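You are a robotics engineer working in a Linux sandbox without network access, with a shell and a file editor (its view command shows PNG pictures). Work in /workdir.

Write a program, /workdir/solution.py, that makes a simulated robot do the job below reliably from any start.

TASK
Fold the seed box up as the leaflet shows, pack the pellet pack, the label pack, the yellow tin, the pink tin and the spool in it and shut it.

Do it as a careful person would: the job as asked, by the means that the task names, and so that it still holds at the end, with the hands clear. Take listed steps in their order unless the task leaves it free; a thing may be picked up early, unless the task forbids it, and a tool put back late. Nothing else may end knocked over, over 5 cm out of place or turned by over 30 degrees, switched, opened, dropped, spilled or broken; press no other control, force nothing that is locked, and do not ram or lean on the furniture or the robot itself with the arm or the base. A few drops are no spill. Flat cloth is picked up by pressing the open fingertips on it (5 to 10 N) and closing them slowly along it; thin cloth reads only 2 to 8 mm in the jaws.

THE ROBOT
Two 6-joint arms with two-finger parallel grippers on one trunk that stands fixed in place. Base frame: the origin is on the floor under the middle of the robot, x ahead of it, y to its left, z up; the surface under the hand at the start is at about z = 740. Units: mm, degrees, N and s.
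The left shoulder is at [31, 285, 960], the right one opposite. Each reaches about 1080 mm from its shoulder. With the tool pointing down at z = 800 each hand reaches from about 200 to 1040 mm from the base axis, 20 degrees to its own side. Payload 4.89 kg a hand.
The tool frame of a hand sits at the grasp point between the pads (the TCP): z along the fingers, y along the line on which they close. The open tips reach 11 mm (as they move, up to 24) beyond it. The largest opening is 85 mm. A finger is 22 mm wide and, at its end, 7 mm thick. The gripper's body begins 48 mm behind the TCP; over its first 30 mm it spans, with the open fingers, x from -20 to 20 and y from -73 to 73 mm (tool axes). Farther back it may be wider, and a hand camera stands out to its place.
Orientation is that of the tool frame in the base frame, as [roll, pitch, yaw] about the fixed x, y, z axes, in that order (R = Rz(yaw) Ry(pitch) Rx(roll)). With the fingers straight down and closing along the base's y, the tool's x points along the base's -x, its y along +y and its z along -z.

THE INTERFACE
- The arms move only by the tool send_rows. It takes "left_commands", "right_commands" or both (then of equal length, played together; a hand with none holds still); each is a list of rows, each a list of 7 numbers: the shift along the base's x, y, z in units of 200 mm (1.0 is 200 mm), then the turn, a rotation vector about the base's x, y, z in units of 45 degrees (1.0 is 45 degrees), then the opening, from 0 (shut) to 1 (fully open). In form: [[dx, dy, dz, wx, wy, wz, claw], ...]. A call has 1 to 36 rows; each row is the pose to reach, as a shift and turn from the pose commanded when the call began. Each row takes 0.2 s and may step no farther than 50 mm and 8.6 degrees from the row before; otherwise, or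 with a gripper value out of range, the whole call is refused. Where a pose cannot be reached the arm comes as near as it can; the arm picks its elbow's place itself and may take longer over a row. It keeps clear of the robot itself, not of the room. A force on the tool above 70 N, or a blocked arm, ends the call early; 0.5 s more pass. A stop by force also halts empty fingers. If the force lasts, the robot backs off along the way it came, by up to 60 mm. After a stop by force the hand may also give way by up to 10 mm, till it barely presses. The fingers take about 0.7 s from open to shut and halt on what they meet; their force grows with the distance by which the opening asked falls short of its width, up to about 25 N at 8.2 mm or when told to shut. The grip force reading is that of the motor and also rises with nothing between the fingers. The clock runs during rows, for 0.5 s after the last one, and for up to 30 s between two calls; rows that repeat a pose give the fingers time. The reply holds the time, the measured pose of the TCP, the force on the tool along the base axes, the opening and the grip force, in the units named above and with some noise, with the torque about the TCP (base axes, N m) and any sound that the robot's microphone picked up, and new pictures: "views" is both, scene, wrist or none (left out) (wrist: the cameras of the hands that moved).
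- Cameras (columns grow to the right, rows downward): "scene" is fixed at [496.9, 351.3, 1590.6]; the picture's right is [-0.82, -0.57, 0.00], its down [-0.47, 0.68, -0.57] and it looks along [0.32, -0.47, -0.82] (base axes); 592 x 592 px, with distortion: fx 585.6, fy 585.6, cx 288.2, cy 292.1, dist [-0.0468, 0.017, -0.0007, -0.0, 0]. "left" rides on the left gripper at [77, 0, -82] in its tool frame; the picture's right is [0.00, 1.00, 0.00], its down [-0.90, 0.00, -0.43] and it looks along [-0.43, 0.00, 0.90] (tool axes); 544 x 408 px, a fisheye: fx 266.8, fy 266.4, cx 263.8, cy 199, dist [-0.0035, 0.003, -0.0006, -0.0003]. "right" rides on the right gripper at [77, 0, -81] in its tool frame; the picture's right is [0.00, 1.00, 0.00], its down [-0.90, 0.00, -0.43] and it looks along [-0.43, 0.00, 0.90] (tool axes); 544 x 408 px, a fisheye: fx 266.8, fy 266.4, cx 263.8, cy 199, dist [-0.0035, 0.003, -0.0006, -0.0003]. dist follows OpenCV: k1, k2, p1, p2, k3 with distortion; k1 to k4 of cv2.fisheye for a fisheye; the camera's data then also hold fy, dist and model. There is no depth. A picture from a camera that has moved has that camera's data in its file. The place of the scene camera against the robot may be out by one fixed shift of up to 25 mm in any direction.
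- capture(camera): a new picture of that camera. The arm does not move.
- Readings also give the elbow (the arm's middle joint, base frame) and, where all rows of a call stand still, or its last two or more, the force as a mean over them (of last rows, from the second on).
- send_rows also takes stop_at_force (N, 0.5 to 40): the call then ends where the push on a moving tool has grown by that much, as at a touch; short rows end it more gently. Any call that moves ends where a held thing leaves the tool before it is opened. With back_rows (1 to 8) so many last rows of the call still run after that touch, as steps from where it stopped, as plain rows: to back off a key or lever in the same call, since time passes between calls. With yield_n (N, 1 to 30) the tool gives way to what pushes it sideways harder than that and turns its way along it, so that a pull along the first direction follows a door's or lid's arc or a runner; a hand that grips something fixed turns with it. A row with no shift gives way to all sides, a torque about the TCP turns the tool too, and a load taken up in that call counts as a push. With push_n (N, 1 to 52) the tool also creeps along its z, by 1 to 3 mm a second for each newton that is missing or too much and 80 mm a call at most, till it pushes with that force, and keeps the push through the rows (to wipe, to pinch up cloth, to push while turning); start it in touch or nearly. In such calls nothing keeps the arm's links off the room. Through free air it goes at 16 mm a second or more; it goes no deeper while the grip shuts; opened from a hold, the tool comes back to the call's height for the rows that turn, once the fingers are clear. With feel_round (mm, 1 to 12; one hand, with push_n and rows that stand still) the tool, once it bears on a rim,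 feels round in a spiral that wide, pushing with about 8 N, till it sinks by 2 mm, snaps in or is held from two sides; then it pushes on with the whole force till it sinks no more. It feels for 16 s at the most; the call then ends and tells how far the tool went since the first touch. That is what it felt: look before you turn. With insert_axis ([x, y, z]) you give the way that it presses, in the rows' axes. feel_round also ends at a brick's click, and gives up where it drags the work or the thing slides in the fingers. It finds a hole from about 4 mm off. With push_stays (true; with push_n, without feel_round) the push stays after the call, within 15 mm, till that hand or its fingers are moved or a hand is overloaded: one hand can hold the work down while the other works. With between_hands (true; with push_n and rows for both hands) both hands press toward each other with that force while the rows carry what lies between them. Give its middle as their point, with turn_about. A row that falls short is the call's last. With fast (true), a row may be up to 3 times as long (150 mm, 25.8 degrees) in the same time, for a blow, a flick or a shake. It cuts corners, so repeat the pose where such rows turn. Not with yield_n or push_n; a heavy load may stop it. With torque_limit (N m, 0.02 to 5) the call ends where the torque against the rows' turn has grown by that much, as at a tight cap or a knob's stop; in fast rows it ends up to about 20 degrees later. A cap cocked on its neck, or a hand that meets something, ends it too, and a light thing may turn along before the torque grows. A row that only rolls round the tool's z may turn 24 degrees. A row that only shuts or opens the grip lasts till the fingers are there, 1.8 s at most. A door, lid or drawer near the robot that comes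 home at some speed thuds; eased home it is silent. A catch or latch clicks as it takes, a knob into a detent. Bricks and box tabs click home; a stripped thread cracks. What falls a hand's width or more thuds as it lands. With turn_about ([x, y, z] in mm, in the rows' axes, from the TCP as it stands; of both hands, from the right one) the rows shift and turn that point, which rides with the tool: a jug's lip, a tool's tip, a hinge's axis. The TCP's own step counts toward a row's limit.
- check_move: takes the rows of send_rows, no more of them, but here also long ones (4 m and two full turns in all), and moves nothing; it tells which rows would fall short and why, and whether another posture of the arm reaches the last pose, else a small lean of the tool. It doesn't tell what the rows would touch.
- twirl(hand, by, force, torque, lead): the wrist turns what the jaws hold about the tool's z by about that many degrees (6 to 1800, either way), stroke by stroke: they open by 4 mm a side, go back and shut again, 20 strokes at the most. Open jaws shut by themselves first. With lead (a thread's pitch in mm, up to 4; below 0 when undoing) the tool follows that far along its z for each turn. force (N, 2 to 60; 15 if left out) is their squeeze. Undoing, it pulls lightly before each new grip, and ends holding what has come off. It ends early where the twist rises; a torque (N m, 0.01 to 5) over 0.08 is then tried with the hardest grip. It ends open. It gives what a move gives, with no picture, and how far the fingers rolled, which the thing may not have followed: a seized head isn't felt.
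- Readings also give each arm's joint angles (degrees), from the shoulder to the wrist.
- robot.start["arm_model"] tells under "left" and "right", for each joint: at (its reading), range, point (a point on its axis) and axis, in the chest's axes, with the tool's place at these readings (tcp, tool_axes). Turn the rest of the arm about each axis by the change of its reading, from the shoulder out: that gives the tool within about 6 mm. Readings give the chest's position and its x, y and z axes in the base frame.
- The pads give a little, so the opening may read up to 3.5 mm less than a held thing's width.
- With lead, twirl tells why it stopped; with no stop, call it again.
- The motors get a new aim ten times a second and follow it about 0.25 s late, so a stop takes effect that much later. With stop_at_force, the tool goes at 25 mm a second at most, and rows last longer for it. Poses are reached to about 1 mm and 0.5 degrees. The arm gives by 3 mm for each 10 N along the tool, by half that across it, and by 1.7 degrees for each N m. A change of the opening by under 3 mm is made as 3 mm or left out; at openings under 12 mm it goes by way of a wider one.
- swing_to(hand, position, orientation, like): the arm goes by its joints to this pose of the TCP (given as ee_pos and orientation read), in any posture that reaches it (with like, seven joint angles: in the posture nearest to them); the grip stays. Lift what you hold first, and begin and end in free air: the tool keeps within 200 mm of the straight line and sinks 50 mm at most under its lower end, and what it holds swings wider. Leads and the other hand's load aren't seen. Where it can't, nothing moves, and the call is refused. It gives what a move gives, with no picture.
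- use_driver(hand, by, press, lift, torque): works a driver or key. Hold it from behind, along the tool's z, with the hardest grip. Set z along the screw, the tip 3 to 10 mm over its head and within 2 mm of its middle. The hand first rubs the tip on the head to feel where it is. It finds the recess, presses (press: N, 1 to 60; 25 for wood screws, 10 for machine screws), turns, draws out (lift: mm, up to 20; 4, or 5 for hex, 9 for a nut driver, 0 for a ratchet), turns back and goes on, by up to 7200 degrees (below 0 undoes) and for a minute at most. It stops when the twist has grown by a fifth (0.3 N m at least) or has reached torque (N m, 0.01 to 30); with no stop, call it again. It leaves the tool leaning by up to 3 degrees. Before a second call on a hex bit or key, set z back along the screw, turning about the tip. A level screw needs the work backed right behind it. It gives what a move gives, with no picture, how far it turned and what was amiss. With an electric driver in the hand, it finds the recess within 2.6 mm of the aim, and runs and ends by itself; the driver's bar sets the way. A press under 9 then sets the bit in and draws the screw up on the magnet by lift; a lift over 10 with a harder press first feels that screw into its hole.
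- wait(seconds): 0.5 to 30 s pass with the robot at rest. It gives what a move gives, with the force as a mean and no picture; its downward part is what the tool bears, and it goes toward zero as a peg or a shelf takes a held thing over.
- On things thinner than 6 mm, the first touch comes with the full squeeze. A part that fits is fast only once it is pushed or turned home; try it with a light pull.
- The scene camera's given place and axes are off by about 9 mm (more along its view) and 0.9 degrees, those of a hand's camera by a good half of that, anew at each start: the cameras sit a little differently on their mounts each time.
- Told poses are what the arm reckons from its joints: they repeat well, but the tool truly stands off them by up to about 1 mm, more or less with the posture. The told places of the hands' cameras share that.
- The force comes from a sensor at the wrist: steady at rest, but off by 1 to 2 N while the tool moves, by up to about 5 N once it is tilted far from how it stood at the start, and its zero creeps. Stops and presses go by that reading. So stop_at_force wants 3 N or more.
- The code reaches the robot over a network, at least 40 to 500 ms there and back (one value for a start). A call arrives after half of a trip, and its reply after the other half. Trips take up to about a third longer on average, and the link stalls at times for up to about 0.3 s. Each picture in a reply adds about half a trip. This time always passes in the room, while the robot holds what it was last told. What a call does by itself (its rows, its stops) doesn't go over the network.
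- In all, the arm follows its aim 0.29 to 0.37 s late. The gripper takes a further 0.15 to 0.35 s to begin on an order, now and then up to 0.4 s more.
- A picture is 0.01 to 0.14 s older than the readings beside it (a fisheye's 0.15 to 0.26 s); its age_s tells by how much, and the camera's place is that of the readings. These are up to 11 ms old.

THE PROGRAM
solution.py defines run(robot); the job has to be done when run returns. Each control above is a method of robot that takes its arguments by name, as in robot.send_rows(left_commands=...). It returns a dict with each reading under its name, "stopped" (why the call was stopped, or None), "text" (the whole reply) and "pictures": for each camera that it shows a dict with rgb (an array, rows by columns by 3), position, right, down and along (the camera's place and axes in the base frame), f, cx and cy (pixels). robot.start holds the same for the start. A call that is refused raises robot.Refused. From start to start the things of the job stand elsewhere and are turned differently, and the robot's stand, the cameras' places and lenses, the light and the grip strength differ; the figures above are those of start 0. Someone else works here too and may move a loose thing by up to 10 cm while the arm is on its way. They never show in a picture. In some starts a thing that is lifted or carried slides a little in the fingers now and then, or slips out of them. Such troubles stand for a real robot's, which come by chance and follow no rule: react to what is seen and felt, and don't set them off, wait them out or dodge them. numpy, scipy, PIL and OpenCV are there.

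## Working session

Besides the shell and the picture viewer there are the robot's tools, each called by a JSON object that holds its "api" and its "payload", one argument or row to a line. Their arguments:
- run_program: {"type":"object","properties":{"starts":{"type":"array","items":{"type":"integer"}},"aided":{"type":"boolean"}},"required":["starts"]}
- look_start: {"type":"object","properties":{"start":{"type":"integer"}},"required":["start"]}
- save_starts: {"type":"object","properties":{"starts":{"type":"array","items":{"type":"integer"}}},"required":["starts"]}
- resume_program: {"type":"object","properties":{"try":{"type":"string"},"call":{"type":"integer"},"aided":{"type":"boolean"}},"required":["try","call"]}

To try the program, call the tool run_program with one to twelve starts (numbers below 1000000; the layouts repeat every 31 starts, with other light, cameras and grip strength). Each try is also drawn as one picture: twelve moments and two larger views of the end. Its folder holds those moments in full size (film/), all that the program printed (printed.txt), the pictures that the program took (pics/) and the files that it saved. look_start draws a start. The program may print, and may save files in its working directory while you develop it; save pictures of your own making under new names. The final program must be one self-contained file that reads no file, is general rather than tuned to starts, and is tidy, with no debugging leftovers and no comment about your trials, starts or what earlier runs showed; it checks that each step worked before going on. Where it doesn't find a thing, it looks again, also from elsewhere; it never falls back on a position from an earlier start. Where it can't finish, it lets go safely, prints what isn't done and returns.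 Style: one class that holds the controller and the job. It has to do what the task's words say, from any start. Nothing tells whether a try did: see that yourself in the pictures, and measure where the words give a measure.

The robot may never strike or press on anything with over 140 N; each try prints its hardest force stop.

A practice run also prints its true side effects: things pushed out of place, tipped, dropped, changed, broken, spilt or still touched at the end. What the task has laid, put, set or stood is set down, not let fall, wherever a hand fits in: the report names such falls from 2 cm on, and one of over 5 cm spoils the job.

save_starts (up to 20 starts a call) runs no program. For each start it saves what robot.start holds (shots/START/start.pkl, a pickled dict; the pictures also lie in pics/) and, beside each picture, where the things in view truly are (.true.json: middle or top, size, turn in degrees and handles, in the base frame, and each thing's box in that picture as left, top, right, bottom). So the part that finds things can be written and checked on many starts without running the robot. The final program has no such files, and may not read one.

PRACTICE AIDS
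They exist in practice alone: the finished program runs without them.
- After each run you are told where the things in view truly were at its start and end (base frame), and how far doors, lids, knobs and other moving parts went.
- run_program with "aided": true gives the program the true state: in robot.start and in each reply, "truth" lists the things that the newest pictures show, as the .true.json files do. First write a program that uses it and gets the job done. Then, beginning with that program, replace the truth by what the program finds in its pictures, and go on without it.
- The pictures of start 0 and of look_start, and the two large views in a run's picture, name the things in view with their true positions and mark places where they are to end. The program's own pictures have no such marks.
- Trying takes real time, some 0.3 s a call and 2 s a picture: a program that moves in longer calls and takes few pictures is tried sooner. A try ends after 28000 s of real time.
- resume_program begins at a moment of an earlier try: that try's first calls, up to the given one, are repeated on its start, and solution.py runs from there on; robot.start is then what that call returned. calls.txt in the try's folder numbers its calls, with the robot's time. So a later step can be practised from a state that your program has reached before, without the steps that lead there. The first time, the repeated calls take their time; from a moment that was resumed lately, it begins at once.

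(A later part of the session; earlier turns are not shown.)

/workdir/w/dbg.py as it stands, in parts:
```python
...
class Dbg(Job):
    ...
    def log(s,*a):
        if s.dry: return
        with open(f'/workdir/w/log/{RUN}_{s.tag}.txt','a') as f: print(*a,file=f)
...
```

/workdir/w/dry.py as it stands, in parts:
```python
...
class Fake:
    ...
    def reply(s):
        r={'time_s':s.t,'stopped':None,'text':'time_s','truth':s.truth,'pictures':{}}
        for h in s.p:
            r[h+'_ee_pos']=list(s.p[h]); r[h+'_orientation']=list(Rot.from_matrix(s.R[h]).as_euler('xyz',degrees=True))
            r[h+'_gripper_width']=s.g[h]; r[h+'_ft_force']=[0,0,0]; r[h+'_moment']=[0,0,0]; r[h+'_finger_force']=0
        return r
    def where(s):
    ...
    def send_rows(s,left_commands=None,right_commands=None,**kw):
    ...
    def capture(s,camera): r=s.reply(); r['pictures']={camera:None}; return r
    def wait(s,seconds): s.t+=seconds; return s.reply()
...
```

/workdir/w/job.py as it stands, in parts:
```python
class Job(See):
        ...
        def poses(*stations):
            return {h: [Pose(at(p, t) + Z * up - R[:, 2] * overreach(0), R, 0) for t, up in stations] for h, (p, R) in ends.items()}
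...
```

```bash
cd /workdir/w; cat > src.py <<'EOF'
"""Fold the seed box, pack the five things in it and shut it.

The flat blank is dragged to the table's edge, where a finger can get under its panels. Card springs back, so each
panel is folded well past its place. Sides, ears, front wall, back wall, wings and flap are folded in the leaflet's
order, the things are set down in the tray one by one, and the lid is tucked in.

Everything is found in the pictures of the two hand cameras, by fitting a model of its shape to its outline.
Units are mm, degrees and N. The box's axes have their origin on the table under the middle of the tray,
y toward the lid and z up; x points toward the robot once the blank lies at the table's edge.
"""
import re
from collections import namedtuple
from contextlib import suppress

import cv2
import numpy as np
from scipy.ndimage import map_coordinates
from scipy.spatial.transform import Rotation

X, Y, Z = np.eye(3)
Pose = namedtuple('Pose', 'p R g')          # TCP, tool axes, opening
Sight = namedtuple('Sight', 'hand picture masks outlines')
Thing = namedtuple('Thing', 'colour length width height slot')
Panel = namedtuple('Panel', 'name out hinge length lift_at fold_at overfold least')

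# The robot and the table
HANDS = ('left', 'right')
ARM_FOOT = {'left': np.array([60., 420., 0.]), 'right': np.array([60., -420., 0.])}
WRIST = 266                                 # from the fingertips to the wrist
REACH = 865                                 # the wrist's greatest level distance from the arm's foot
TABLE = 740.
CELL = 4                                    # of the grid on which pictures are mapped
GRID = np.stack(np.meshgrid(np.arange(480, 1160, CELL), np.arange(-820, 660, CELL), 0, indexing='ij'), -1)[:, :, 0]

# The things in the order of packing, each with its place in the tray
THINGS = {'pellet pack': Thing('green', 75, 40, 24, (44, -27)),
          'label pack': Thing('white', 85, 30, 20, (-42, -32)),
          'yellow tin': Thing('yellow', 50, 50, 22, (-59, 24)),
          'pink tin': Thing('pink', 50, 50, 22, (0, 35)),
          'spool': Thing('brown', 44, 44, 26, (57, 28))}
TILT, GRIP_HEIGHT = 20, 9                   # the lean of the hand and the height of its tips as it picks a thing up

# The half of the blank at x > 0: each panel's parent, the way that it lies from its crease, the crease, the corners
HALF_BLANK = {
    'base': (None, -Y, -86.6, [(101.5, -86.6), (101.5, 86.6)]),
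    'side': ('base', X, 101.5, [(101.5, -83.2), (152.7, -83.2), (152.7, 83.2), (101.5, 83.2)]),
    'front ear': ('side', -Y, 83.2, [(104, -83.2), (150.5, -83.2), (150.5, -122), (141, -141.5), (104, -141.5)]),
    'back ear': ('side', Y, 83.2, [(104, 83.2), (150.5, 83.2), (150.5, 122), (141, 141.5), (104, 141.5)]),
    'front': ('base', -Y, 86.6, [(101.5, -86.6), (101.5, -137.7)]),
    'rim': ('front', -Y, 137.7, [(98.5, -137.7), (98.5, -144.4)]),
    'liner': ('rim', -Y, 144.4, [(98.5, -144.4), (96.5, -193)]),
    'tab': ('liner', X, 0, [(37, -190), (37, -196), (73, -196), (73, -190)]),
    'back': (None, Y, 86.6, [(101.5, 86.6), (101.5, 137.6)]),
    'lid': ('back', Y, 137.6, [(97, 137.6), (97, 301)]),
    'wing': ('lid', X, 97, [(97, 143), (108, 147), (120, 157.5), (131, 172), (140, 190), (140, 279), (97, 293)]),
    'flap': ('lid', Y, 301, [(92, 301), (81, 343)])}
CARD = 3.0                                  # its thickness
MIDDLE = 73 * Y                             # of the flat blank
LID_SLOPE = 36                              # to which the back wall springs back from upright

# Where the box is worked on, and how it is dragged there
JUT = 72                                    # from the table's edge to the middle of the tray
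FOLD_AT, PACK_AT = -230, -140               # the tray's y while its walls are folded, and after that
DRAG_TILT = {'left': 25, 'right': 10}
OVERSHOOT = 1.12                            # the blank lags behind the fingertips that drag it
DRAG_POINTS = [np.array([k * x, y, 0.]) for x, y in (
    (0, -168), (60, -168), (0, -112), (60, -112), (127, -50), (127, 50), (70, 0),
    (60, 112), (118, 235), (60, 220), (0, 220), (60, 270), (0, 270)) for k in (-1, 1)]

# Where along its crease a panel is lifted and pushed, how far it is folded, and the least angle that it has to keep
NEAR_SIDE = Panel('side', X, 101.5, 51.2, 45, 45, 158, 85)
FAR_SIDE = Panel('side', -X, 101.5, 51.2, -25, 25, 160, 85)
NEAR_WING = Panel('wing', X, 97, 43, 275, 275, 165, 89)
FAR_WING = Panel('wing', -X, 97, 43, 202, 275, 165, 89)
FLAP = Panel('flap', Y, 301, 42, -10, -10, 122, 58)

# How far each ear is folded, by the signs of its corner's x and y
EARS = {(1, 1): 170, (-1, 1): 170, (-1, -1): 162, (1, -1): 165}
LEFT_HAND_EAR = 1, -1


class Failed(Exception):
    """A step did not work, and cannot be made good."""


class Slipped(Failed):
    """The held thing has left the fingers."""


# Geometry

def sin(angle):
    return np.sin(np.radians(angle))


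def cos(angle):
    return np.cos(np.radians(angle))


def wrap(angle):
    return (angle + 180) % 360 - 180


def azimuth(v):
    return np.degrees(np.arctan2(v[1], v[0]))


def unit(v):
    return np.asarray(v, float) / np.linalg.norm(v)


def turn(vector):
    return Rotation.from_rotvec(np.asarray(vector, float), degrees=True).as_matrix()


def turn_of(R):
    return Rotation.from_matrix(R).as_rotvec(degrees=True)


def frame(z, x):
    """Tool axes with this z, and an x as near as possible to the one given."""
    z = unit(z)
    x = unit(np.asarray(x, float) - z * (z @ x))
    return np.c_[x, np.cross(z, x), z]


def overreach(opening):
    """How far the fingertips reach beyond the TCP."""
    return np.interp(opening, [0, 20, 30, 40, 50, 60, 70, 78, 85], [24.1, 24, 23.4, 22.4, 21, 19, 16.3, 13.6, 10.9])


def tip_pose(tip, R, opening=0):
    return Pose(tip - R[:, 2] * overreach(opening), R, opening)


def tip_of(q):
    return q.p + q.R[:, 2] * overreach(q.g)


def shifted(q, shift):
    return q._replace(p=q.p + np.asarray(shift, float))


def poses_between(h, a, b, step, swing):
    """Poses from a to b. A large turn is split into lean and spin, and goes the way round that the wrist allows."""
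    def lean_and_spin(q):
        axis = np.cross(-Z, q.R[:, 2])
        size = np.linalg.norm(axis)
        lean = axis / (size + 1e-9) * np.degrees(np.arctan2(size, -q.R[2, 2]))
        home = 180 + azimuth(q.p - ARM_FOOT[h])
        return np.r_[lean, home + wrap(azimuth(turn(-lean) @ q.R[:, 0]) - home)]

    direct, start = turn_of(b.R @ a.R.T), lean_and_spin(a)
    change, small = lean_and_spin(b) - start, np.linalg.norm(direct) < 60

    def axes_at(t):
        *lean, spin = start + change * t
        return turn(direct * t) @ a.R if small else turn(lean) @ frame(-Z, [cos(spin), sin(spin), 0])

    angle = np.linalg.norm(direct) if small else np.linalg.norm(change[:3]) + abs(change[3])
    n = int(np.ceil(max(np.linalg.norm(b.p - a.p) / step, angle / swing, 1)))
    return [Pose(a.p + (b.p - a.p) * t, axes_at(t), b.g) for t in np.arange(1, n + 1) / n]


# Shapes: a solid is the corners of a convex body, and a place is x, y and yaw on the table

def slab(corners, height):
    return np.array([(x, y, z) for x, y in corners for z in (0, height)])


def placed(solids, place):
    R = turn(Z * place[2])
    return [solid @ R.T + [place[0], place[1], TABLE] for solid in solids]


def box_solids(folds):
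    """The box's panels at these fold angles; a pair of angles is for the halves at x > 0 and x < 0."""
    halves = []
    for half, mirror in enumerate(([1, 1, 1], [-1, 1, 1])):
        frames, solids = {None: (np.eye(3), np.zeros(3))}, {}
        for name, (parent, out, crease, corners) in HALF_BLANK.items():
            R, p = frames[parent]
            angle = np.broadcast_to(folds.get(name, 0), 2)[half]
            if angle:
                bend, pivot = turn(np.cross(out, Z) * angle), out * crease + Z * CARD / 2
                R, p = R @ bend, p + R @ (pivot - bend @ pivot)
            frames[name] = R, p
            solids[name] = (slab(corners, CARD) @ R.T + p) * mirror
        halves.append(solids.values())
    return [solid for pair in zip(*halves) for solid in ([np.vstack(pair)] if len(pair[0]) == 4 else pair)]


def thing_solids(thing, place):
    if thing.length == thing.width:
        corners = [(thing.width / 2 * cos(a), thing.width / 2 * sin(a)) for a in range(0, 360, 15)]
    else:
        corners = [(k * thing.length / 2, j * thing.width / 2) for k in (-1, 1) for j in (-1, 1)]
    return placed([slab(corners, thing.height)], place)


def outside(solids, eye, rays):
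    """By what angle (radians) each ray passes outside of the solids; below 0 it hits one."""
    nearest = np.full(len(rays), np.inf)
    for solid in solids:
        d = solid - eye
        hull = d[cv2.convexHull(np.float32(d[:, :2] / -d[:, 2:]), returnPoints=False)[:, 0]]
        normals = np.cross(hull, np.roll(hull, -1, 0))
        normals /= np.linalg.norm(normals, axis=1, keepdims=True) + 1e-9
        nearest = np.minimum(nearest, (rays @ normals.T).max(1))
    return nearest


def gap(solids, points):
    """How far, seen from above, the points lie outside of the solids."""
    eye = np.array([800, 0, 1e5])
    return outside(solids, eye, (np.c_[points[:, :2], np.full(len(points), TABLE)] - eye) / eye[2]) * eye[2]


# Pictures

def lens(picture, angle):
    return angle * np.polyval([*picture['dist'][::-1], 1], angle ** 2)


def pixel_rays(picture, pixels):
    flat = (pixels - [picture['cx'], picture['cy']]) / [picture['f'], picture['fy']]
    radius = np.linalg.norm(flat, axis=1, keepdims=True) + 1e-9
    angle = radius.copy()
    for _ in range(5):
        angle += radius - lens(picture, angle)
    return np.c_[flat / radius * np.sin(angle), np.cos(angle)]


def ray_pixels(picture, rays):
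    radius = np.linalg.norm(rays[..., :2], axis=-1, keepdims=True) + 1e-9
    flat = rays[..., :2] / radius * lens(picture, np.arctan2(radius, rays[..., 2:]))
    return flat * [picture['f'], picture['fy']] + [picture['cx'], picture['cy']]


def viewpoint(sight, mount):
    """The camera's place and axes, with the correction of its mount."""
    axes = np.array([sight.picture[k] for k in ('right', 'down', 'along')], float).T
    return sight.picture['position'] + axes @ mount[:3], axes @ turn(mount[3:])


def on_table(eye, rays):
    return eye + rays * (TABLE - eye[2]) / np.minimum(rays[:, 2:], -1e-3)


def tints(picture):
    """Warmth, greenness and lightness of each pixel, as logarithms."""
    r, g, b = np.moveaxis(np.log(cv2.GaussianBlur(np.float32(picture['rgb']), (0, 0), .8) + 8), 2, 0)
    return np.dstack([r - b, g - (r + b) / 2, (r + g + b) / 3])


def table_tint(picture):
    """The table is the coldest colour in the light, and serves as a camera's white balance."""
    lit = tints(picture).reshape(-1, 3)
    lit = lit[lit[:, 2] > np.log(70)]
    return np.median(lit[lit[:, 0] < np.percentile(lit[:, 0], 5) + .12], 0)


def colour_masks(tint):
    """Sort tints, taken relative to the table's, by colour."""
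    warm, green, light = np.moveaxis(tint, -1, 0)
    blue = warm < np.interp(light, [.1, .3], [.17, .1])
    grey = ~blue & (warm < .52) & (abs(green) < .06)
    return {'table': blue & (abs(green) < .08) & (light > -1),
            'floor': grey & (light > -1.1) & (light < -.1),
            'white': grey & (light > -.45),
            'brown': (warm > .55) & (green > -.06) & (green < .11) & (light > -1.15),
            'green': (green > .15) & (green > .6 * warm) & (light > -1.2),
            'yellow': (green > .11) & (green > .16 * warm) & (green < .5 * warm) & (light > -1.2),
            'pink': (green < -.13) & (light > -1)}


def outline(picture, tint, ground):
    """The rays, to a fraction of a pixel, along which the ground borders on something, and that thing's colour."""
    ground = cv2.GaussianBlur(np.float32(ground), (0, 0), 1.2)
    contours = cv2.findContours(np.uint8(ground > .5), cv2.RETR_LIST, cv2.CHAIN_APPROX_NONE)[0]
    points = np.vstack([np.zeros((0, 2), int), *(c[:, 0] for c in contours)])
    normals = -np.dstack(np.gradient(ground)[::-1])[points[:, 1], points[:, 0]]
    normals /= np.linalg.norm(normals, axis=1, keepdims=True) + 1e-9
    steps = np.arange(-2, 4.6, .5)
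    across = (points[:, None] + normals[:, None] * steps[:, None]).T[::-1]
    rgb = np.float32(picture['rgb'])
    profile = map_coordinates(rgb[..., 0] - rgb[..., 2], across, order=1, mode='nearest')
    low, high = profile[:2].mean(0), profile[-3:].mean(0)
    share = np.clip((profile - low) / np.maximum(high - low, 1), 0, 1)
    points = points + normals * (steps[-1] + .25 - .5 * share.sum(0))[:, None]
    beyond = [map_coordinates(t, across[:, -3], order=1, mode='nearest') for t in np.moveaxis(tint, 2, 0)]
    return pixel_rays(picture, points), colour_masks(np.stack(beyond, -1))


def ring(inner, outer):
    """A kernel on the grid that averages between two radii."""
    steps = np.arange(-int(outer / CELL), int(outer / CELL) + 1) * CELL
    radius = np.hypot(steps[:, None], steps)
    kernel = np.float32((radius >= inner) & (radius <= outer))
    return kernel / kernel.sum()


def blur(image, kernel):
    return cv2.filter2D(image, -1, kernel, borderType=cv2.BORDER_CONSTANT)


def adjust(residuals, guess, spread, gates):
    """Robust least squares about a guess; residuals (pixels) beyond the shrinking gate do not count."""
    guess, prior = np.array(guess, float), np.diag(1 / np.asarray(spread, float))
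    x = guess.copy()
    for gate in gates:
        r = residuals(x)
        weight = np.clip(1 - (r / gate) ** 2, 0, None) / gate
        slopes = np.stack([residuals(x + e) - r for e in np.eye(len(x)) * .05], 1) / .05
        x -= np.linalg.lstsq(np.vstack([slopes * weight[:, None], prior]), np.r_[r * weight, prior @ (x - guess)])[0]
    return x, residuals(x)


class SeedBoxJob:
    """The controller of both arms and the job. h names a hand, q is a pose in the base frame."""

    def __init__(self, robot):
        self.robot, self.reply = robot, robot.start
        self.aim = {h: self.measured(h) for h in HANDS}
        self.force_zero = {h: np.zeros(3) for h in HANDS}
        self.mount = {h: np.zeros(6) for h in HANDS}        # shift and turn of each camera from its told place
        self.table_tint = {}
        self.edge = None                                    # the x of the table's near edge
        self.bare = None                                    # where on the grid the table is bare
        self.origin, self.axes = np.zeros(3), np.eye(3)     # of the box
        self.folds = {name: np.zeros(2) for name in HALF_BLANK}
        self.things, self.places = dict(THINGS), {}         # each thing as it lies, and its place if on the table
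        self.headroom = 130                                 # the height at which the fingertips clear the box
        self.held, self.clicks = None, 0

    def run(self):
        steps = [(self.survey, 'finding the box'),
                 (self.place_blank, "bringing it to the table's edge"),
                 (self.fold_sides, 'folding the sides'),
                 (self.fold_ears, 'folding the ears'),
                 (self.fold_front, 'folding the front wall'),
                 (self.fold_back, 'folding the back wall'),
                 (self.fold_lid_edges, "folding the lid's wings and flap"),
                 (self.pack, 'packing'),
                 (self.shut, 'shutting the lid')]
        for n, (step, _) in enumerate(steps):
            try:
                step()
            except (Failed, self.robot.Refused) as trouble:
                self.stand_clear()
                print(f'Gave up, as {trouble}. Not done: ' + ', '.join(what for _, what in steps[n:]) + '.')
                return
        print('The seed box is folded, packed and shut.')

    def note(self, *a): pass    #DEV
    def sent(self, rows): pass    #DEV

    # Readings and poses

    def measured(self, h):
        R = Rotation.from_euler('xyz', self.reply[h + '_orientation'], degrees=True).as_matrix()
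        opening = float(np.clip(self.reply[h + '_gripper_width'], 0, 85))
        return Pose(np.array(self.reply[h + '_ee_pos'], float), R, opening)

    def raw_force(self, h):
        return np.array(self.reply.get(h + '_mean force') or self.reply[h + '_ft_force'], float)

    def tare(self, h):
        self.force_zero[h] = self.raw_force(h)

    def force(self, h):
        """The force on the hand in the box's axes."""
        return self.axes.T @ (self.raw_force(h) - self.force_zero[h])

    def world(self, point):
        return self.origin + self.axes @ np.asarray(point, float)

    def local(self, point):
        return self.axes.T @ (np.asarray(point, float) - self.origin)

    def tip(self, h):
        return self.local(tip_of(self.measured(h)))

    def pose(self, tip, z=-Z, x=X, g=0):
        """The pose with the fingertips, and the tool's z and x, as given in the box's axes."""
        return tip_pose(self.world(tip), self.axes @ frame(z, x), g)

    def square_pose(self, h, tip, z=-Z, x=X):
        """A pose in the axes that the box would have if it lay square to the table's edge, kept within reach."""
        axes = turn(180 * Z)
        q = tip_pose(self.world(MIDDLE) + axes @ (tip - MIDDLE), axes @ frame(z, x))
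        arm = (tip_of(q) - WRIST * q.R[:, 2] - ARM_FOOT[h]) * [1, 1, 0]
        return shifted(q, -unit(arm) * max(0, np.linalg.norm(arm) - REACH))

    def set_box(self, place):
        self.origin, self.axes = np.array([place[0], place[1], TABLE]), turn(Z * place[2])

    def box_place(self):
        return np.r_[self.origin[:2], azimuth(self.axes[:, 0])]

    def box_now(self):
        return placed(box_solids(self.folds), self.box_place())

    # Moving

    def move(self, left=(), right=(), step=42, swing=8, rest=0, **options):
        """Take the hands through their poses, by step mm and swing degrees a row; True if a touch has stopped them."""
        rows = {h: [q for a, b in zip([self.aim[h], *ways], ways) for q in poses_between(h, a, b, step, swing)]
                for h, ways in zip(HANDS, (left, right)) if ways}
        count = max(map(len, rows.values())) + rest
        rows = {h: poses + poses[-1:] * (count - len(poses)) for h, poses in rows.items()}
        for first in range(0, count, 36):
            idle = {h: [self.aim[h]] for h in HANDS if h not in rows}
            stop = self.send({h: poses[first:first + 36] for h, poses in rows.items()}, options)
            if 'left the tool' in stop:
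                self.note('stop')
                if self.held:
                    self.held = None
                    raise Slipped(f'a thing has slipped out of the fingers')
                # Card that springs off a finger ends a call in the same way, and does no harm.
                done = first + int(re.search(r'row (\d+)', stop)[1]) - 1
                return self.move(**{h: rows[h][done:] for h in rows}, **idle, step=step, swing=swing, **options)
            if stop and 'stop_at_force' in options:
                return True
            if stop:
                raise Failed(f'an arm was stopped ({stop})')
        return False

    def send(self, rows, options):
        """Send one call's poses; tell why it ended early, if it did."""
        def row(q, start):
            return np.r_[(q.p - start.p) / 200, turn_of(q.R @ start.R.T) / 45, q.g / 85].tolist()

        commands = {h + '_commands': [row(q, self.aim[h]) for q in poses] for h, poses in rows.items()}
        self.reply = self.robot.send_rows(**commands, **options)
        self.sent(rows)    #DEV
        self.clicks += self.reply['text'].count('click')
        self.aim.update({h: poses[-1] for h, poses in rows.items()})
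        stop, short = self.reply['stopped'] or '', 'short by' in self.reply['text']
        if stop or short:
            self.aim = {h: self.measured(h)._replace(g=self.aim[h].g) for h in HANDS}
        if short and not stop:
            raise Failed('a pose is out of reach')
        return stop

    def go(self, h, *ways, **options):
        return self.move(**{h: ways}, **options)

    def nudge(self, h, shift, **options):
        return self.go(h, shifted(self.aim[h], self.axes @ np.asarray(shift, float)), **options)

    def open_to(self, h, opening, rest=3):
        self.go(h, self.aim[h]._replace(g=opening), rest=rest)

    def press(self, h, want, tolerance=2.5, mask=(1, 1, 1)):
        """Move the hand's aim by the arm's give until the force on it is the one wanted."""
        for _ in range(5):
            miss = (np.asarray(want) - self.force(h)) * mask
            if np.linalg.norm(miss) < tolerance:
                return
            self.nudge(h, -miss * [.38, .38, .48], step=4, rest=2)

    def rise(self, h, height=None):
        now = self.measured(h)._replace(g=self.aim[h].g)
        self.go(h, shifted(now, 2 * Z), shifted(now, max(2, (height or self.headroom) - self.tip(h)[2]) * Z))

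    def route(self, h, q, height=None):
        """Way points to above the pose q that keep to the hand's own side of the box."""
        height = height or self.headroom
        ends = [shifted(end, Z * max(0, height - self.local(tip_of(end))[2])) for end in (self.aim[h], q)]
        a, b = (self.local(tip_of(end)) for end in ends)
        if abs(a[0] - b[0]) < 60:
            return ends
        lane = max(a[1], b[1], 150) if h == 'right' else min(a[1], b[1], -170)
        return [ends[0], *(shifted(end, self.axes @ Y * (lane - p[1])) for end, p in zip(ends, (a, b))), ends[1]]

    def park(self, h):
        self.rise(h)
        tip = [40, -290 if h == 'left' else 320, self.headroom + 30]
        self.go(h, self.square_pose(h, tip, x=.1 * X - self.aim[h].R[:, 0]))

    def stand_clear(self):
        """Put down what is held, let go, and take both hands up."""
        for h in HANDS:
            try:
                if h == 'left' and self.held:
                    self.held = None
                    self.nudge(h, -(self.tip(h)[2] - 4) * Z, step=5, stop_at_force=4)
                if self.measured(h).g > self.aim[h].g + 3:
                    self.open_to(h, min(self.measured(h).g + 12, 85))
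                self.rise(h, 200)
            except (Failed, self.robot.Refused) as trouble:
                print(f'The {h} hand cannot be taken up: {trouble}.')

    # Seeing

    def look(self, h):
        return self.sight_of(h, self.robot.capture(camera=h)['pictures'][h])

    def look_from(self, h, tip, z=-Z, x=X):
        clear = shifted(self.aim[h], Z * max(0, self.headroom - self.tip(h)[2]))
        self.go(h, clear, self.square_pose(h, tip, z, x), rest=2)
        return self.look(h)

    def sight_of(self, h, picture):
        """A picture's colours, and the outlines of what stands out from the table or, beyond its edge, the floor."""
        tint = tints(picture) - self.table_tint.setdefault(h, table_tint(picture))
        masks = {**colour_masks(tint), 'light': tint[..., 2]}
        rays, beyond = outline(picture, tint, masks['table'])
        outlines = {'any': rays, 'card': rays[beyond['brown']], 'grey': rays[beyond['floor'] | beyond['white']]}
        sight = Sight(h, picture, masks, outlines)
        if self.edge:
            rays, beyond = outline(picture, tint, masks['floor'])
            eye, axes = viewpoint(sight, self.mount[h])
            off_table = on_table(eye, rays @ axes.T)[:, 0] < self.edge - 4
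            outlines['card'] = np.vstack([outlines['card'], rays[beyond['brown'] & off_table]])
        return sight

    def map_of(self, sight, colour, height):
        """Where the sight shows this colour, on the grid at that height over the table."""
        eye, axes = viewpoint(sight, self.mount[sight.hand])
        pixels = ray_pixels(sight.picture, (GRID + Z * (TABLE + height) - eye) @ axes)
        return cv2.remap(np.float32(sight.masks[colour]), np.float32(pixels), None, cv2.INTER_LINEAR)

    def shadow_of(self, sight, solids, height):
        """Where, on the grid at that height, the sight is in line with the solids."""
        eye = viewpoint(sight, self.mount[sight.hand])[0]
        rays = GRID.reshape(-1, 3) + Z * (TABLE + height) - eye
        return outside(solids, eye, rays).reshape(GRID.shape[:2]) < 4

    def misfit(self, sight, rays, solids, mount=None):
        """By how many pixels each ray passes outside of the solids."""
        eye, axes = viewpoint(sight, self.mount[sight.hand] if mount is None else mount)
        return outside(solids, eye, rays @ axes.T) * sight.picture['f']

    def rays_near(self, sight, kind, solids, within):
        rays = sight.outlines[kind]
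        return rays[abs(self.misfit(sight, rays, solids)) < within]

    def find_box(self, sights):
        """Set the box's place roughly, by sliding its ground plan over the map of the card."""
        card = np.clip(sum(self.map_of(s, 'brown', CARD) - self.map_of(s, 'table', CARD) for s in sights), -1, 1)
        best, solids = [], box_solids(self.folds)
        for yaw in range(0, 360, 4):
            shape = np.zeros((181, 181), np.float32)
            for solid in placed(solids, (0, 0, yaw)):
                cv2.fillConvexPoly(shape, cv2.convexHull(np.int32(np.round(solid[:, 1::-1] / CELL + 90))), 1)
            score = blur(card, shape / shape.sum())
            best.append((score.max(), *GRID.reshape(-1, 3)[score.argmax(), :2], yaw))
        score, *place = max(best)
        if score > .5:
            self.set_box(place)
        return score > .5

    def calibrate(self, sights):
        """Fit the flat blank and the mounts of both cameras to the outlines in all sights."""
        flat, place = box_solids({}), self.box_place()
        rays = [self.rays_near(sight, 'card', placed(flat, place), 25) for sight in sights]

        def residuals(x):
            solids, mount = placed(flat, x[:3]), dict(zip(HANDS, x[3:].reshape(2, 6)))
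            return np.concatenate([self.misfit(s, r, solids, mount[s.hand]) for s, r in zip(sights, rays)])

        spread = [20, 20, 5] + 2 * ([4] * 3 + [.5] * 3)
        x, r = adjust(residuals, np.r_[place, np.zeros(12)], spread, [25, 16, 10, 6, 4, 3, 2, 1.5, 1.5])
        self.mount = dict(zip(HANDS, x[3:].reshape(2, 6)))
        self.set_box(x[:3])
        self.note('calibrated', r)
        return np.mean(abs(r) < 1) > .6

    def find_edge(self, sights):
        """Find the table's near edge, and where its top is bare."""
        found = []
        for sight in sights:
            eye, axes = viewpoint(sight, self.mount[sight.hand])
            points = on_table(eye, sight.outlines['grey'] @ axes.T)
            found += [x for x, y, _ in points if 450 < x < eye[0] and abs(y - eye[1]) < 350]
        in_line = [x for middle in [np.median(found or 0)] for x in found if abs(x - middle) < 6]
        self.note('table edge', len(in_line), len(found))
        if len(in_line) < 50:
            return False
        self.edge = np.median(in_line)
        self.bare = np.max([self.map_of(sight, 'table', 0) for sight in sights], 0)
        return True

    def fit_box(self, sight, doubt=14):
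        """Update the box's place and its raised panels; False where the outline does not agree with them."""
        raised = [(name, halves) for name, (*_, corners) in HALF_BLANK.items()
                  for halves in ([[0], [1]] if len(corners) > 2 else [[0, 1]]) if self.folds[name][halves].any()]

        def folds_of(x):
            folds = {name: angles.copy() for name, angles in self.folds.items()}
            for (name, halves), angle in zip(raised, x[3:]):
                folds[name][halves] = angle
            return folds

        def solids_of(x):
            return placed(box_solids(folds_of(x)), x[:3])

        guess = np.r_[self.box_place(), [self.folds[name][halves[0]] for name, halves in raised]]
        rays = self.rays_near(sight, 'card', solids_of(guess), doubt + 20)
        spread = [doubt, doubt, doubt / 3] + [5] * len(raised)
        x, r = adjust(lambda x: self.misfit(sight, rays, solids_of(x)), guess, spread, np.geomspace(doubt, 1.5, 9))
        good, stray = np.sum(abs(r) < 1.2), np.sum(r > 3)
        self.note('fit', good, stray, x, raised)
        if good < 200 or stray > good / 4:
            return False
        self.set_box(x[:3])
        self.folds = folds_of(x)
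        return True

    def match_folds(self, sight, choices):
        """Take on the one of these sets of fold angles that best explains the outline, and refine it."""
        def score(choice):
            solids = placed(box_solids({**self.folds, **choice}), self.box_place())
            return np.sum(1 / (1 + (self.misfit(sight, sight.outlines['card'], solids) / 2) ** 2))

        self.folds.update(max(choices, key=score))
        self.fit_box(sight)

    def fold_angle(self, sight, name, halves, angles=range(0, 121, 2)):
        self.match_folds(sight, [{name: np.where(halves, angle, self.folds[name])} for angle in angles])
        return self.folds[name][np.argmax(halves)]

    def lid_angle(self, sight):
        """The summed angle of back wall and lid: 180 when the box is shut."""
        backs = {angle: np.interp(angle, [LID_SLOPE, 105, 170], [LID_SLOPE, 50, 87]) for angle in range(36, 181, 2)}
        self.match_folds(sight, [{'back': np.full(2, b), 'lid': np.full(2, a - b)} for a, b in backs.items()])
        return self.folds['back'][0] + self.folds['lid'][0]

    def fit_thing(self, thing, sight, last_place):
        """Places where this shape fits a patch of its colour, each with the share of its outline that is borne out."""
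        is_round = thing.length == thing.width
        radius = np.hypot(thing.length, 0 if is_round else thing.width) / 2
        colour, table = (self.map_of(sight, c, thing.height * .7) for c in (thing.colour, 'table'))
        if thing.colour == 'brown':
            colour[self.shadow_of(sight, self.box_now(), thing.height * .7)] = 0
        score = blur(colour, ring(0, radius * .8)) * blur(table - 2 * colour, ring(radius + 12, radius + 24))
        if score.max() < .05:
            return
        spot = GRID.reshape(-1, 3)[score.argmax(), :2]
        rays = self.rays_near(sight, 'any', thing_solids(thing, (*spot, 0)), 45)
        eye = viewpoint(sight, self.mount[sight.hand])[0]
        scale = sight.picture['f'] / np.linalg.norm(eye - [*spot, TABLE])
        girth = scale * (thing.width * np.pi if is_round else 2 * (thing.length + thing.width))
        guesses = [((*spot, yaw), 12) for yaw in range(0, 180, 180 if is_round else 30)]
        for guess, doubt in guesses + [(last_place, 5)] * (last_place is not None):
            place, r = adjust(lambda x: self.misfit(sight, rays, thing_solids(thing, x)), guess, (20, 20, 60),
                              np.geomspace(doubt * scale, 3, 7))
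            if colour.ravel()[gap(thing_solids(thing, place), GRID.reshape(-1, 3)) < 0].mean() > .4:
                yield np.sum(abs(r) < 1.5) / girth, place

    def find_thing(self, name, sights):
        """Update the thing's place if one of the sights shows it on the table; a pack may also lie on its side."""
        flat = THINGS[name]
        shapes = {flat: 1}
        if flat.length > flat.width:
            shapes[flat._replace(width=flat.height, height=flat.width)] = .8
        fits = [(trust * support, place, thing) for thing, trust in shapes.items() for sight in sights
                for support, place in self.fit_thing(thing, sight, self.places.get(name))]
        support, place, thing = max(fits, key=lambda fit: fit[0], default=(0, None, None))
        self.note('thing', name, support, place, thing)
        if support > .45:
            self.places[name], self.things[name] = place, thing
        return support > .45

    def tray_contents(self, sight):
        """Where, in the box's axes, the things lie that the sight shows in the tray."""
        spots = (GRID - self.origin) @ self.axes
        inside, found = (abs(spots[..., 0]) < 88) & (abs(spots[..., 1]) < 70), {}
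        for name, thing in self.things.items():
            radius = thing.width / 2 - 2
            score = blur(self.map_of(sight, thing.colour, thing.height), ring(0, radius))
            if thing.colour == 'brown':     # like the card, but lighter than what is around it
                light = self.map_of(sight, 'light', thing.height)
                score = (score > .9) * (blur(light, ring(10, radius)) - blur(light, ring(radius + 4, radius + 10)))
            score *= inside
            self.note('tray', name, score.max(), spots.reshape(-1, 3)[score.argmax(), :2])
            if score.max() > (.55 if thing.length > thing.width else .35):
                found[name] = spots[score > .8 * score.max(), :2].mean(0)
        return found

    def survey(self):
        """Find the blank, the table's edge and the things, and true up both hand cameras on the blank."""
        for middle in ((700, -230), (760, -130), (760, -330)):
            self.set_box((*middle, 180))
            self.move(left=[self.pose([-40, -430, 300])], right=[self.pose([-20, 20, 290])], rest=2)
            sights = [self.look(h) for h in HANDS]
            sights += [self.look_from('right', [-70, y, 220], x=[.2, j, 0]) for y, j in ((60, 1), (-10, -1))]
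            self.park('right')
            sights += [self.look_from('left', [-70, y, 220], [-.25, 0, -1], [.3, -1, 0]) for y in (-230, -430)]
            if self.find_box(sights) and self.calibrate(sights) and self.find_edge(sights):
                for name in THINGS:
                    self.find_thing(name, sights)
                return
        raise Failed("the flat box or the table's edge is not to be seen")

    def locate_box(self, doubt=14):
        """Look at the box from above, and give the sight that has shown it."""
        self.park('left')
        for tip in ([-20, 60, self.headroom + 120], [-60, 0, self.headroom + 170]):
            sight = self.look_from('right', tip)
            if self.fit_box(sight, doubt) or self.fit_box(sight, 40):
                return sight
            if self.find_box([sight]) and self.fit_box(sight, 30):
                return sight
        raise Failed('the box does not look as it should')

    def search(self, name):
        """Look for a thing on the table from high above and from several sides."""
        for x, y, j in ((720, 150, 0), (780, 250, -1), (780, 50, -1), (680, -50, 0), (700, 420, -1)):
            R = frame([.2, 0, -1], [-.3 - (j == 0), -j, 0])
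            self.rise('left')
            self.go('left', Pose(np.array([x, y, TABLE + 280]), R, 85), rest=2)
            if self.find_thing(name, [self.look('left')]):
                return True
        return False

    def require(self, name):
        if name not in self.places and not self.search(name):
            raise Failed(f'the {name} is not to be seen')

    # Bringing the blank to the table's edge

    def place_blank(self):
        goal = np.array([self.edge + JUT, FOLD_AT, 180])
        for _ in range(16):
            way = self.next_stroke(goal)
            blocking = [name for name in self.places if self.is_in_way(name, way, goal)]
            if blocking:
                self.park('right')
                if not self.set_aside(blocking[0]):
                    raise Failed(f'there is no room to set the {blocking[0]} aside')
            elif abs(way[0]) < 3 and abs(way[1]) < 15 and abs(wrap(self.box_place()[2] - 180)) < 1.5:
                return
            else:
                self.drag(way * OVERSHOOT)
            self.locate_box(25)
        raise Failed('the blank does not follow the fingers')

    def next_stroke(self, goal):
        """The change of the blank's place to make next; a large turn is made in parts, clear of the table's edge."""
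        now = self.box_place()
        spin = wrap(goal[2] - now[2])
        if abs(spin) > 50:
            pivot = np.array([self.edge + 95, goal[1] - 120, 0])
            yaw = now[2] + np.clip(spin, -45, 45) * (np.linalg.norm((self.world(MIDDLE) - pivot)[:2]) < 40)
            goal = np.r_[(pivot - turn(Z * yaw) @ MIDDLE)[:2], yaw]
        return np.r_[goal[:2] - now[:2], wrap(goal[2] - now[2])]

    def is_in_way(self, name, way, goal):
        blank, corners = box_solids(self.folds), thing_solids(self.things[name], self.places[name])[0]
        passing = min(gap(placed(blank, self.box_place() + way * t), corners).min() for t in np.linspace(.1, 1.1, 11))
        return passing < 3 or gap(placed(blank, goal), corners).min() < 25

    def drag_point(self, h, way):
        """The point of the blank that stays on the table and in reach, and lies farthest to the hand's side."""
        def track(point):
            return np.vstack([placed([point], self.box_place() + way * t) for t in np.linspace(0, 1, 5)])

        def usable(point):
            reach = np.linalg.norm((track(point) - ARM_FOOT[h])[:, :2], axis=1).max() - WRIST * sin(DRAG_TILT[h])
            return track(point)[:, 0].min() > self.edge + 15 and reach < REACH

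        return max(filter(usable, DRAG_POINTS), key=lambda point: track(point)[2, 1] * ARM_FOOT[h][1], default=None)

    def drag(self, whole_way):
        """Slide and turn the flat blank under one fingertip of each hand, by as much of the way as they reach."""
        for way in (whole_way, whole_way * .6, whole_way * .3):
            points = {h: self.drag_point(h, way) for h in HANDS}
            if all(point is not None for point in points.values()):
                break
        else:
            raise Failed('the blank is out of reach')
        start = self.box_place()

        def at(h, t, up):
            tilt, halfway = DRAG_TILT[h], placed([points[h]], start + way / 2)[0]
            away = unit((halfway - ARM_FOOT[h]) * [1, 1, 0])
            tip = placed([points[h]], start + way * t)[0] + Z * (CARD + 11 * sin(tilt) + up)
            return tip_pose(tip, frame(-Z * cos(tilt) + away * sin(tilt), -away))

        def both(*stations):
            return {h: [at(h, t, up) for t, up in stations] for h in HANDS}

        self.go('right', at('right', 0, 110))
        self.move(**both((0, 110), (0, 25), (0, 5)), rest=2)
        self.move(**both((0, -6)), step=4, rest=2)
        n = int(max(np.linalg.norm(way[:2]), abs(way[2]) * 4) / 10) + 2
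        self.move(**both(*((t, -6) for t in np.arange(1, n + 1) / n)), rest=1)
        self.note('drag')
        self.move(**both((1, 4), (1, 120)))
        self.set_box(start + way / OVERSHOOT)

    # Holding the card

    def hold_pose(self, h, x, y, lean, tilt=30, g=0):
        """Fingertips on the card at (x, y), with the hand leaning out of the other one's way."""
        R = frame(-Z * cos(tilt) - unit(lean) * sin(tilt), Y if h == 'left' else -Y)
        return self.pose([x, y, CARD + abs(R[2, :2]) @ [11, 7]], R[:, 2], R[:, 0], g)

    def bear_down(self, h, force, side=0):
        """From 5 mm over the card, press it onto the table."""
        self.tare(h)
        self.nudge(h, [0, 0, -5 - .35 * force], step=4, rest=2)
        self.press(h, [side, 0, force])
        self.note('hold', h)

    def hold(self, h, x, y, side=0):
        """Pin the tray's floor with the shut left hand, or with both fingers of the right so that it cannot turn."""
        q = self.hold_pose(h, x, y, [.4, -.9, 0]) if h == 'left' else self.hold_pose(h, x, y, Y, g=50)
        self.go(h, *self.route(h, q), shifted(q, 20 * Z), shifted(q, 5 * Z), rest=2)
        self.bear_down(h, 25 if h == 'left' else 28, side)

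    def brace_tray(self):
        self.park('right')
        self.locate_box()
        self.hold('right', -10, 30)

    # Sides, wings and flap

    def fold_sides(self):
        self.park('right')
        self.hold('left', 10, -25, side=-2)
        for half, panel in enumerate((NEAR_SIDE, FAR_SIDE)):
            self.folds['front ear'][half] = self.folds['back ear'][half] = -18      # they lag as their side swings up
            self.fold_panel(panel)

    def fold_panel(self, panel):
        """Fold a side, a wing or the flap so far that it springs back to its upright rest."""
        h, angle, top = 'right', 0, panel.overfold
        lookout = [-20, {'side': 150, 'wing': 340, 'flap': 280}[panel.name], 170]
        for _ in range(3):
            if angle < 20:
                first = self.hook_panel(panel) if panel.out[0] > 0 else self.lift_panel(panel)
            else:
                first = min(angle - 10, 55)
                q = self.behind(panel, first - 10, panel.length + 8)
                self.go(h, *self.route(h, q), q)
            self.overfold(panel, first, top)
            q = self.pose(lookout, x=[1, -.3, 0] if panel is FLAP else [.3, 1, 0])
            self.go(h, *self.route(h, q), q, rest=2)
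            angle = self.fold_angle(self.look(h), panel.name, [panel.out[0] >= 0, panel.out[0] <= 0])
            self.note('angle', panel.name, angle)
            if angle > panel.least:
                return
            if angle > 60:
                top = min(top + 1.3 * (panel.least - 3 - angle), 178)
        raise Failed(f'a {panel.name} of the box does not stay up')

    def behind(self, panel, angle, radius):
        """The right fingertip against the outer face of a panel that stands at this angle."""
        out, along = panel.out, X + Y - abs(panel.out)
        tilt = np.interp(angle, [55, 95], [30, 0]) if out[0] > 0 else 15 * out[1]
        corner = (out * (panel.hinge + radius * cos(angle) + 1.5 * sin(angle)) + along * panel.fold_at
                  + Z * (1.5 + radius * sin(angle) - 1.5 * cos(angle)))
        tip = corner + 11 * (out * cos(tilt) - Z * sin(tilt))
        return self.pose(tip, -Z * cos(tilt) - out * sin(tilt) - .25 * Y * along[1], abs(out))

    def hook_panel(self, panel):
        """Bring the fingertip under a panel that juts out over the table's edge; give the angle to fold from."""
        under = self.behind(panel, -35, panel.length)
        beside = shifted(under, 25 * self.axes @ panel.out)
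        self.go('right', *self.route('right', beside), beside, under, rest=1)
        return -25

    def lift_panel(self, panel):
        """Raise a panel off the table by the friction of a fingertip on its edge; give the angle to fold from."""
        h, out, along = 'right', panel.out, X + Y - abs(panel.out)

        def at(angle, radius, up=0):
            lean = np.interp(angle, [0, 16, 24, 50], [4, 20, 20, 0])
            corner = out * (panel.hinge + radius * cos(angle)) + along * panel.lift_at + Z * (radius * sin(angle) + up)
            tip = corner + 11 * (out * cos(lean) + Z * sin(lean))
            return self.pose(tip, out * sin(lean) - Z * cos(lean), abs(out))

        def beside(up):
            return at(0, panel.length + 8, up)

        self.press('left', 36 * Z - 9 * out)
        self.go(h, *self.route(h, beside(5)))
        for force in (21, 22, 24, 24):
            self.go(h, beside(20), beside(5), rest=2)
            self.tare(h)
            self.go(h, beside(-3), at(0, panel.length - 4, -3), step=3, rest=2)
            self.press(h, force * out + 4 * Z, 2); self.note('edge', h)
            radius = panel.length + self.axes.T @ (self.aim[h].p - at(0, panel.length).p) @ out
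            floor = (self.measured(h).p - at(0, panel.length).p)[2]
            self.go(h, *(at(angle, radius, floor) for angle in (*range(0, 26, 2), 30, 38, 46, 54, 62)), rest=2)
            self.note('arc')
            lifted = np.linalg.norm(self.force(h)) > 3
            self.go(h, at(0, panel.length - 16, panel.length - 4), beside(panel.length - 6), step=20)
            if lifted:
                break
        q = self.behind(panel, 8, panel.length + 8)
        self.go(h, shifted(q, 25 * Z), q, step=20)
        return 18

    def overfold(self, panel, first, top):
        """Work the crease three times up to the top angle."""
        def arc(start, end, n):
            return [self.behind(panel, angle, panel.length - 12) for angle in np.linspace(start, end, n)]

        for start in (first, 65, 65):
            self.go('right', *arc(start, top, int((top - start) / 8) + 1), step=15, rest=4)
            self.note('over', 'right')
            self.go('right', *arc(top, 65, 8))
        self.nudge('right', 15 * panel.out)

    # Ears

    def fold_ears(self):
        out = list(EARS)
        for _ in range(2):
            if out != [LEFT_HAND_EAR]:
                self.rise('left', 25)
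                self.hold('left', 40, -62)
                for corner in out:
                    if corner != LEFT_HAND_EAR:
                        self.fold_ear('right', *corner)
                self.erect_side('right', -1)
            if LEFT_HAND_EAR in out:
                self.brace_tray()
                self.fold_ear('left', *LEFT_HAND_EAR)
                self.erect_side('left', 1)
            out = self.ears_out()
            if not out:
                return
        raise Failed('an ear does not stay folded in')

    def fold_ear(self, h, k, j):
        """Sweep a fingertip round the tray's corner whose x and y have the signs k and j."""
        def at(angle):
            along, out = np.array([-k * sin(angle), j * cos(angle), 0]), np.array([k * cos(angle), j * sin(angle), 0])
            x = Y if h == 'right' and j < 0 else X
            half_finger = 11 * abs(out @ x) + 7 * np.sqrt(1 - (out @ x) ** 2)
            z = [-.2 * max(out[0], -.5 if j < 0 else -1), -.1 if h == 'right' else .1, -1]
            return self.pose([k * 103, j * 83.2, 13] + 44 * along + (half_finger + 1.5) * out, z, x)

        angles, half = self.folds['back ear' if j > 0 else 'front ear'], int(k < 0)
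        first, top = min(angles[half] - 22, -35), EARS[k, j]
        self.go(h, *self.route(h, at(first)), shifted(at(first), 60 * Z))
        self.go(h, *map(at, np.linspace(first, top, int((top - first) / 8))), step=15, rest=4)
        self.go(h, *map(at, np.linspace(top, 55, 8)), shifted(at(55), 110 * Z))
        angles[half] = 90

    def erect_side(self, h, k):
        """Push a side upright again after the work on its ears has leant it outward."""
        z, x, half_finger = ([0, -.1, -1], Y, 7) if h == 'right' else ([0, .1, -1], X, 11)
        beside, against = (self.pose([k * distance, -60, 36], z, x) for distance in (135, 99 + half_finger))
        self.go(h, *self.route(h, beside, 90), beside)
        self.go(h, against, step=8, rest=2)
        self.go(h, beside, shifted(beside, 90 * Z))

    def ears_out(self):
        """The corners at which an ear sticks out of the tray."""
        self.park('right')
        sight = self.locate_box()
        return [(k, j) for k, j in EARS
                if self.fold_angle(sight, 'back ear' if j > 0 else 'front ear', [k > 0, k < 0], (90, -20, 0, 20)) < 45]

    # Front wall

    def fold_front(self):
        if self.world([JUT, -140, 0])[0] > self.edge + 12:
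            raise Failed("the front wall no longer juts out over the table's edge")
        self.park('right')
        self.hold('right', -10, -30)
        self.hook_front()
        self.clicks = 0
        for _ in range(3):
            self.brace_tray()
            self.crease_front()
            if self.roll_front() and self.click_front():
                self.set_folds(side=89, front=89.5, rim=85, liner=95)
                return
        raise Failed('the tabs of the front wall do not click home')

    def set_folds(self, **angles):
        for name, angle in angles.items():
            self.folds[name][:] = angle

    def front_pose(self, x, y, z, tilt, g=0, lean=0):
        """The left hand across the front wall, with the tip of its inner pad at (x, y, z)."""
        R = turn([lean, 0, 0]) @ frame([-sin(tilt), 0, -cos(tilt)], X)
        return self.pose(np.array([x, y, z]) - (Y * cos(lean) + Z * sin(lean)) * g / 2, R[:, 2], R[:, 0], g)

    def hook_front(self):
        """Raise the front wall by its end that juts out over the table's edge."""
        h, radius, top = 'left', 38, 85

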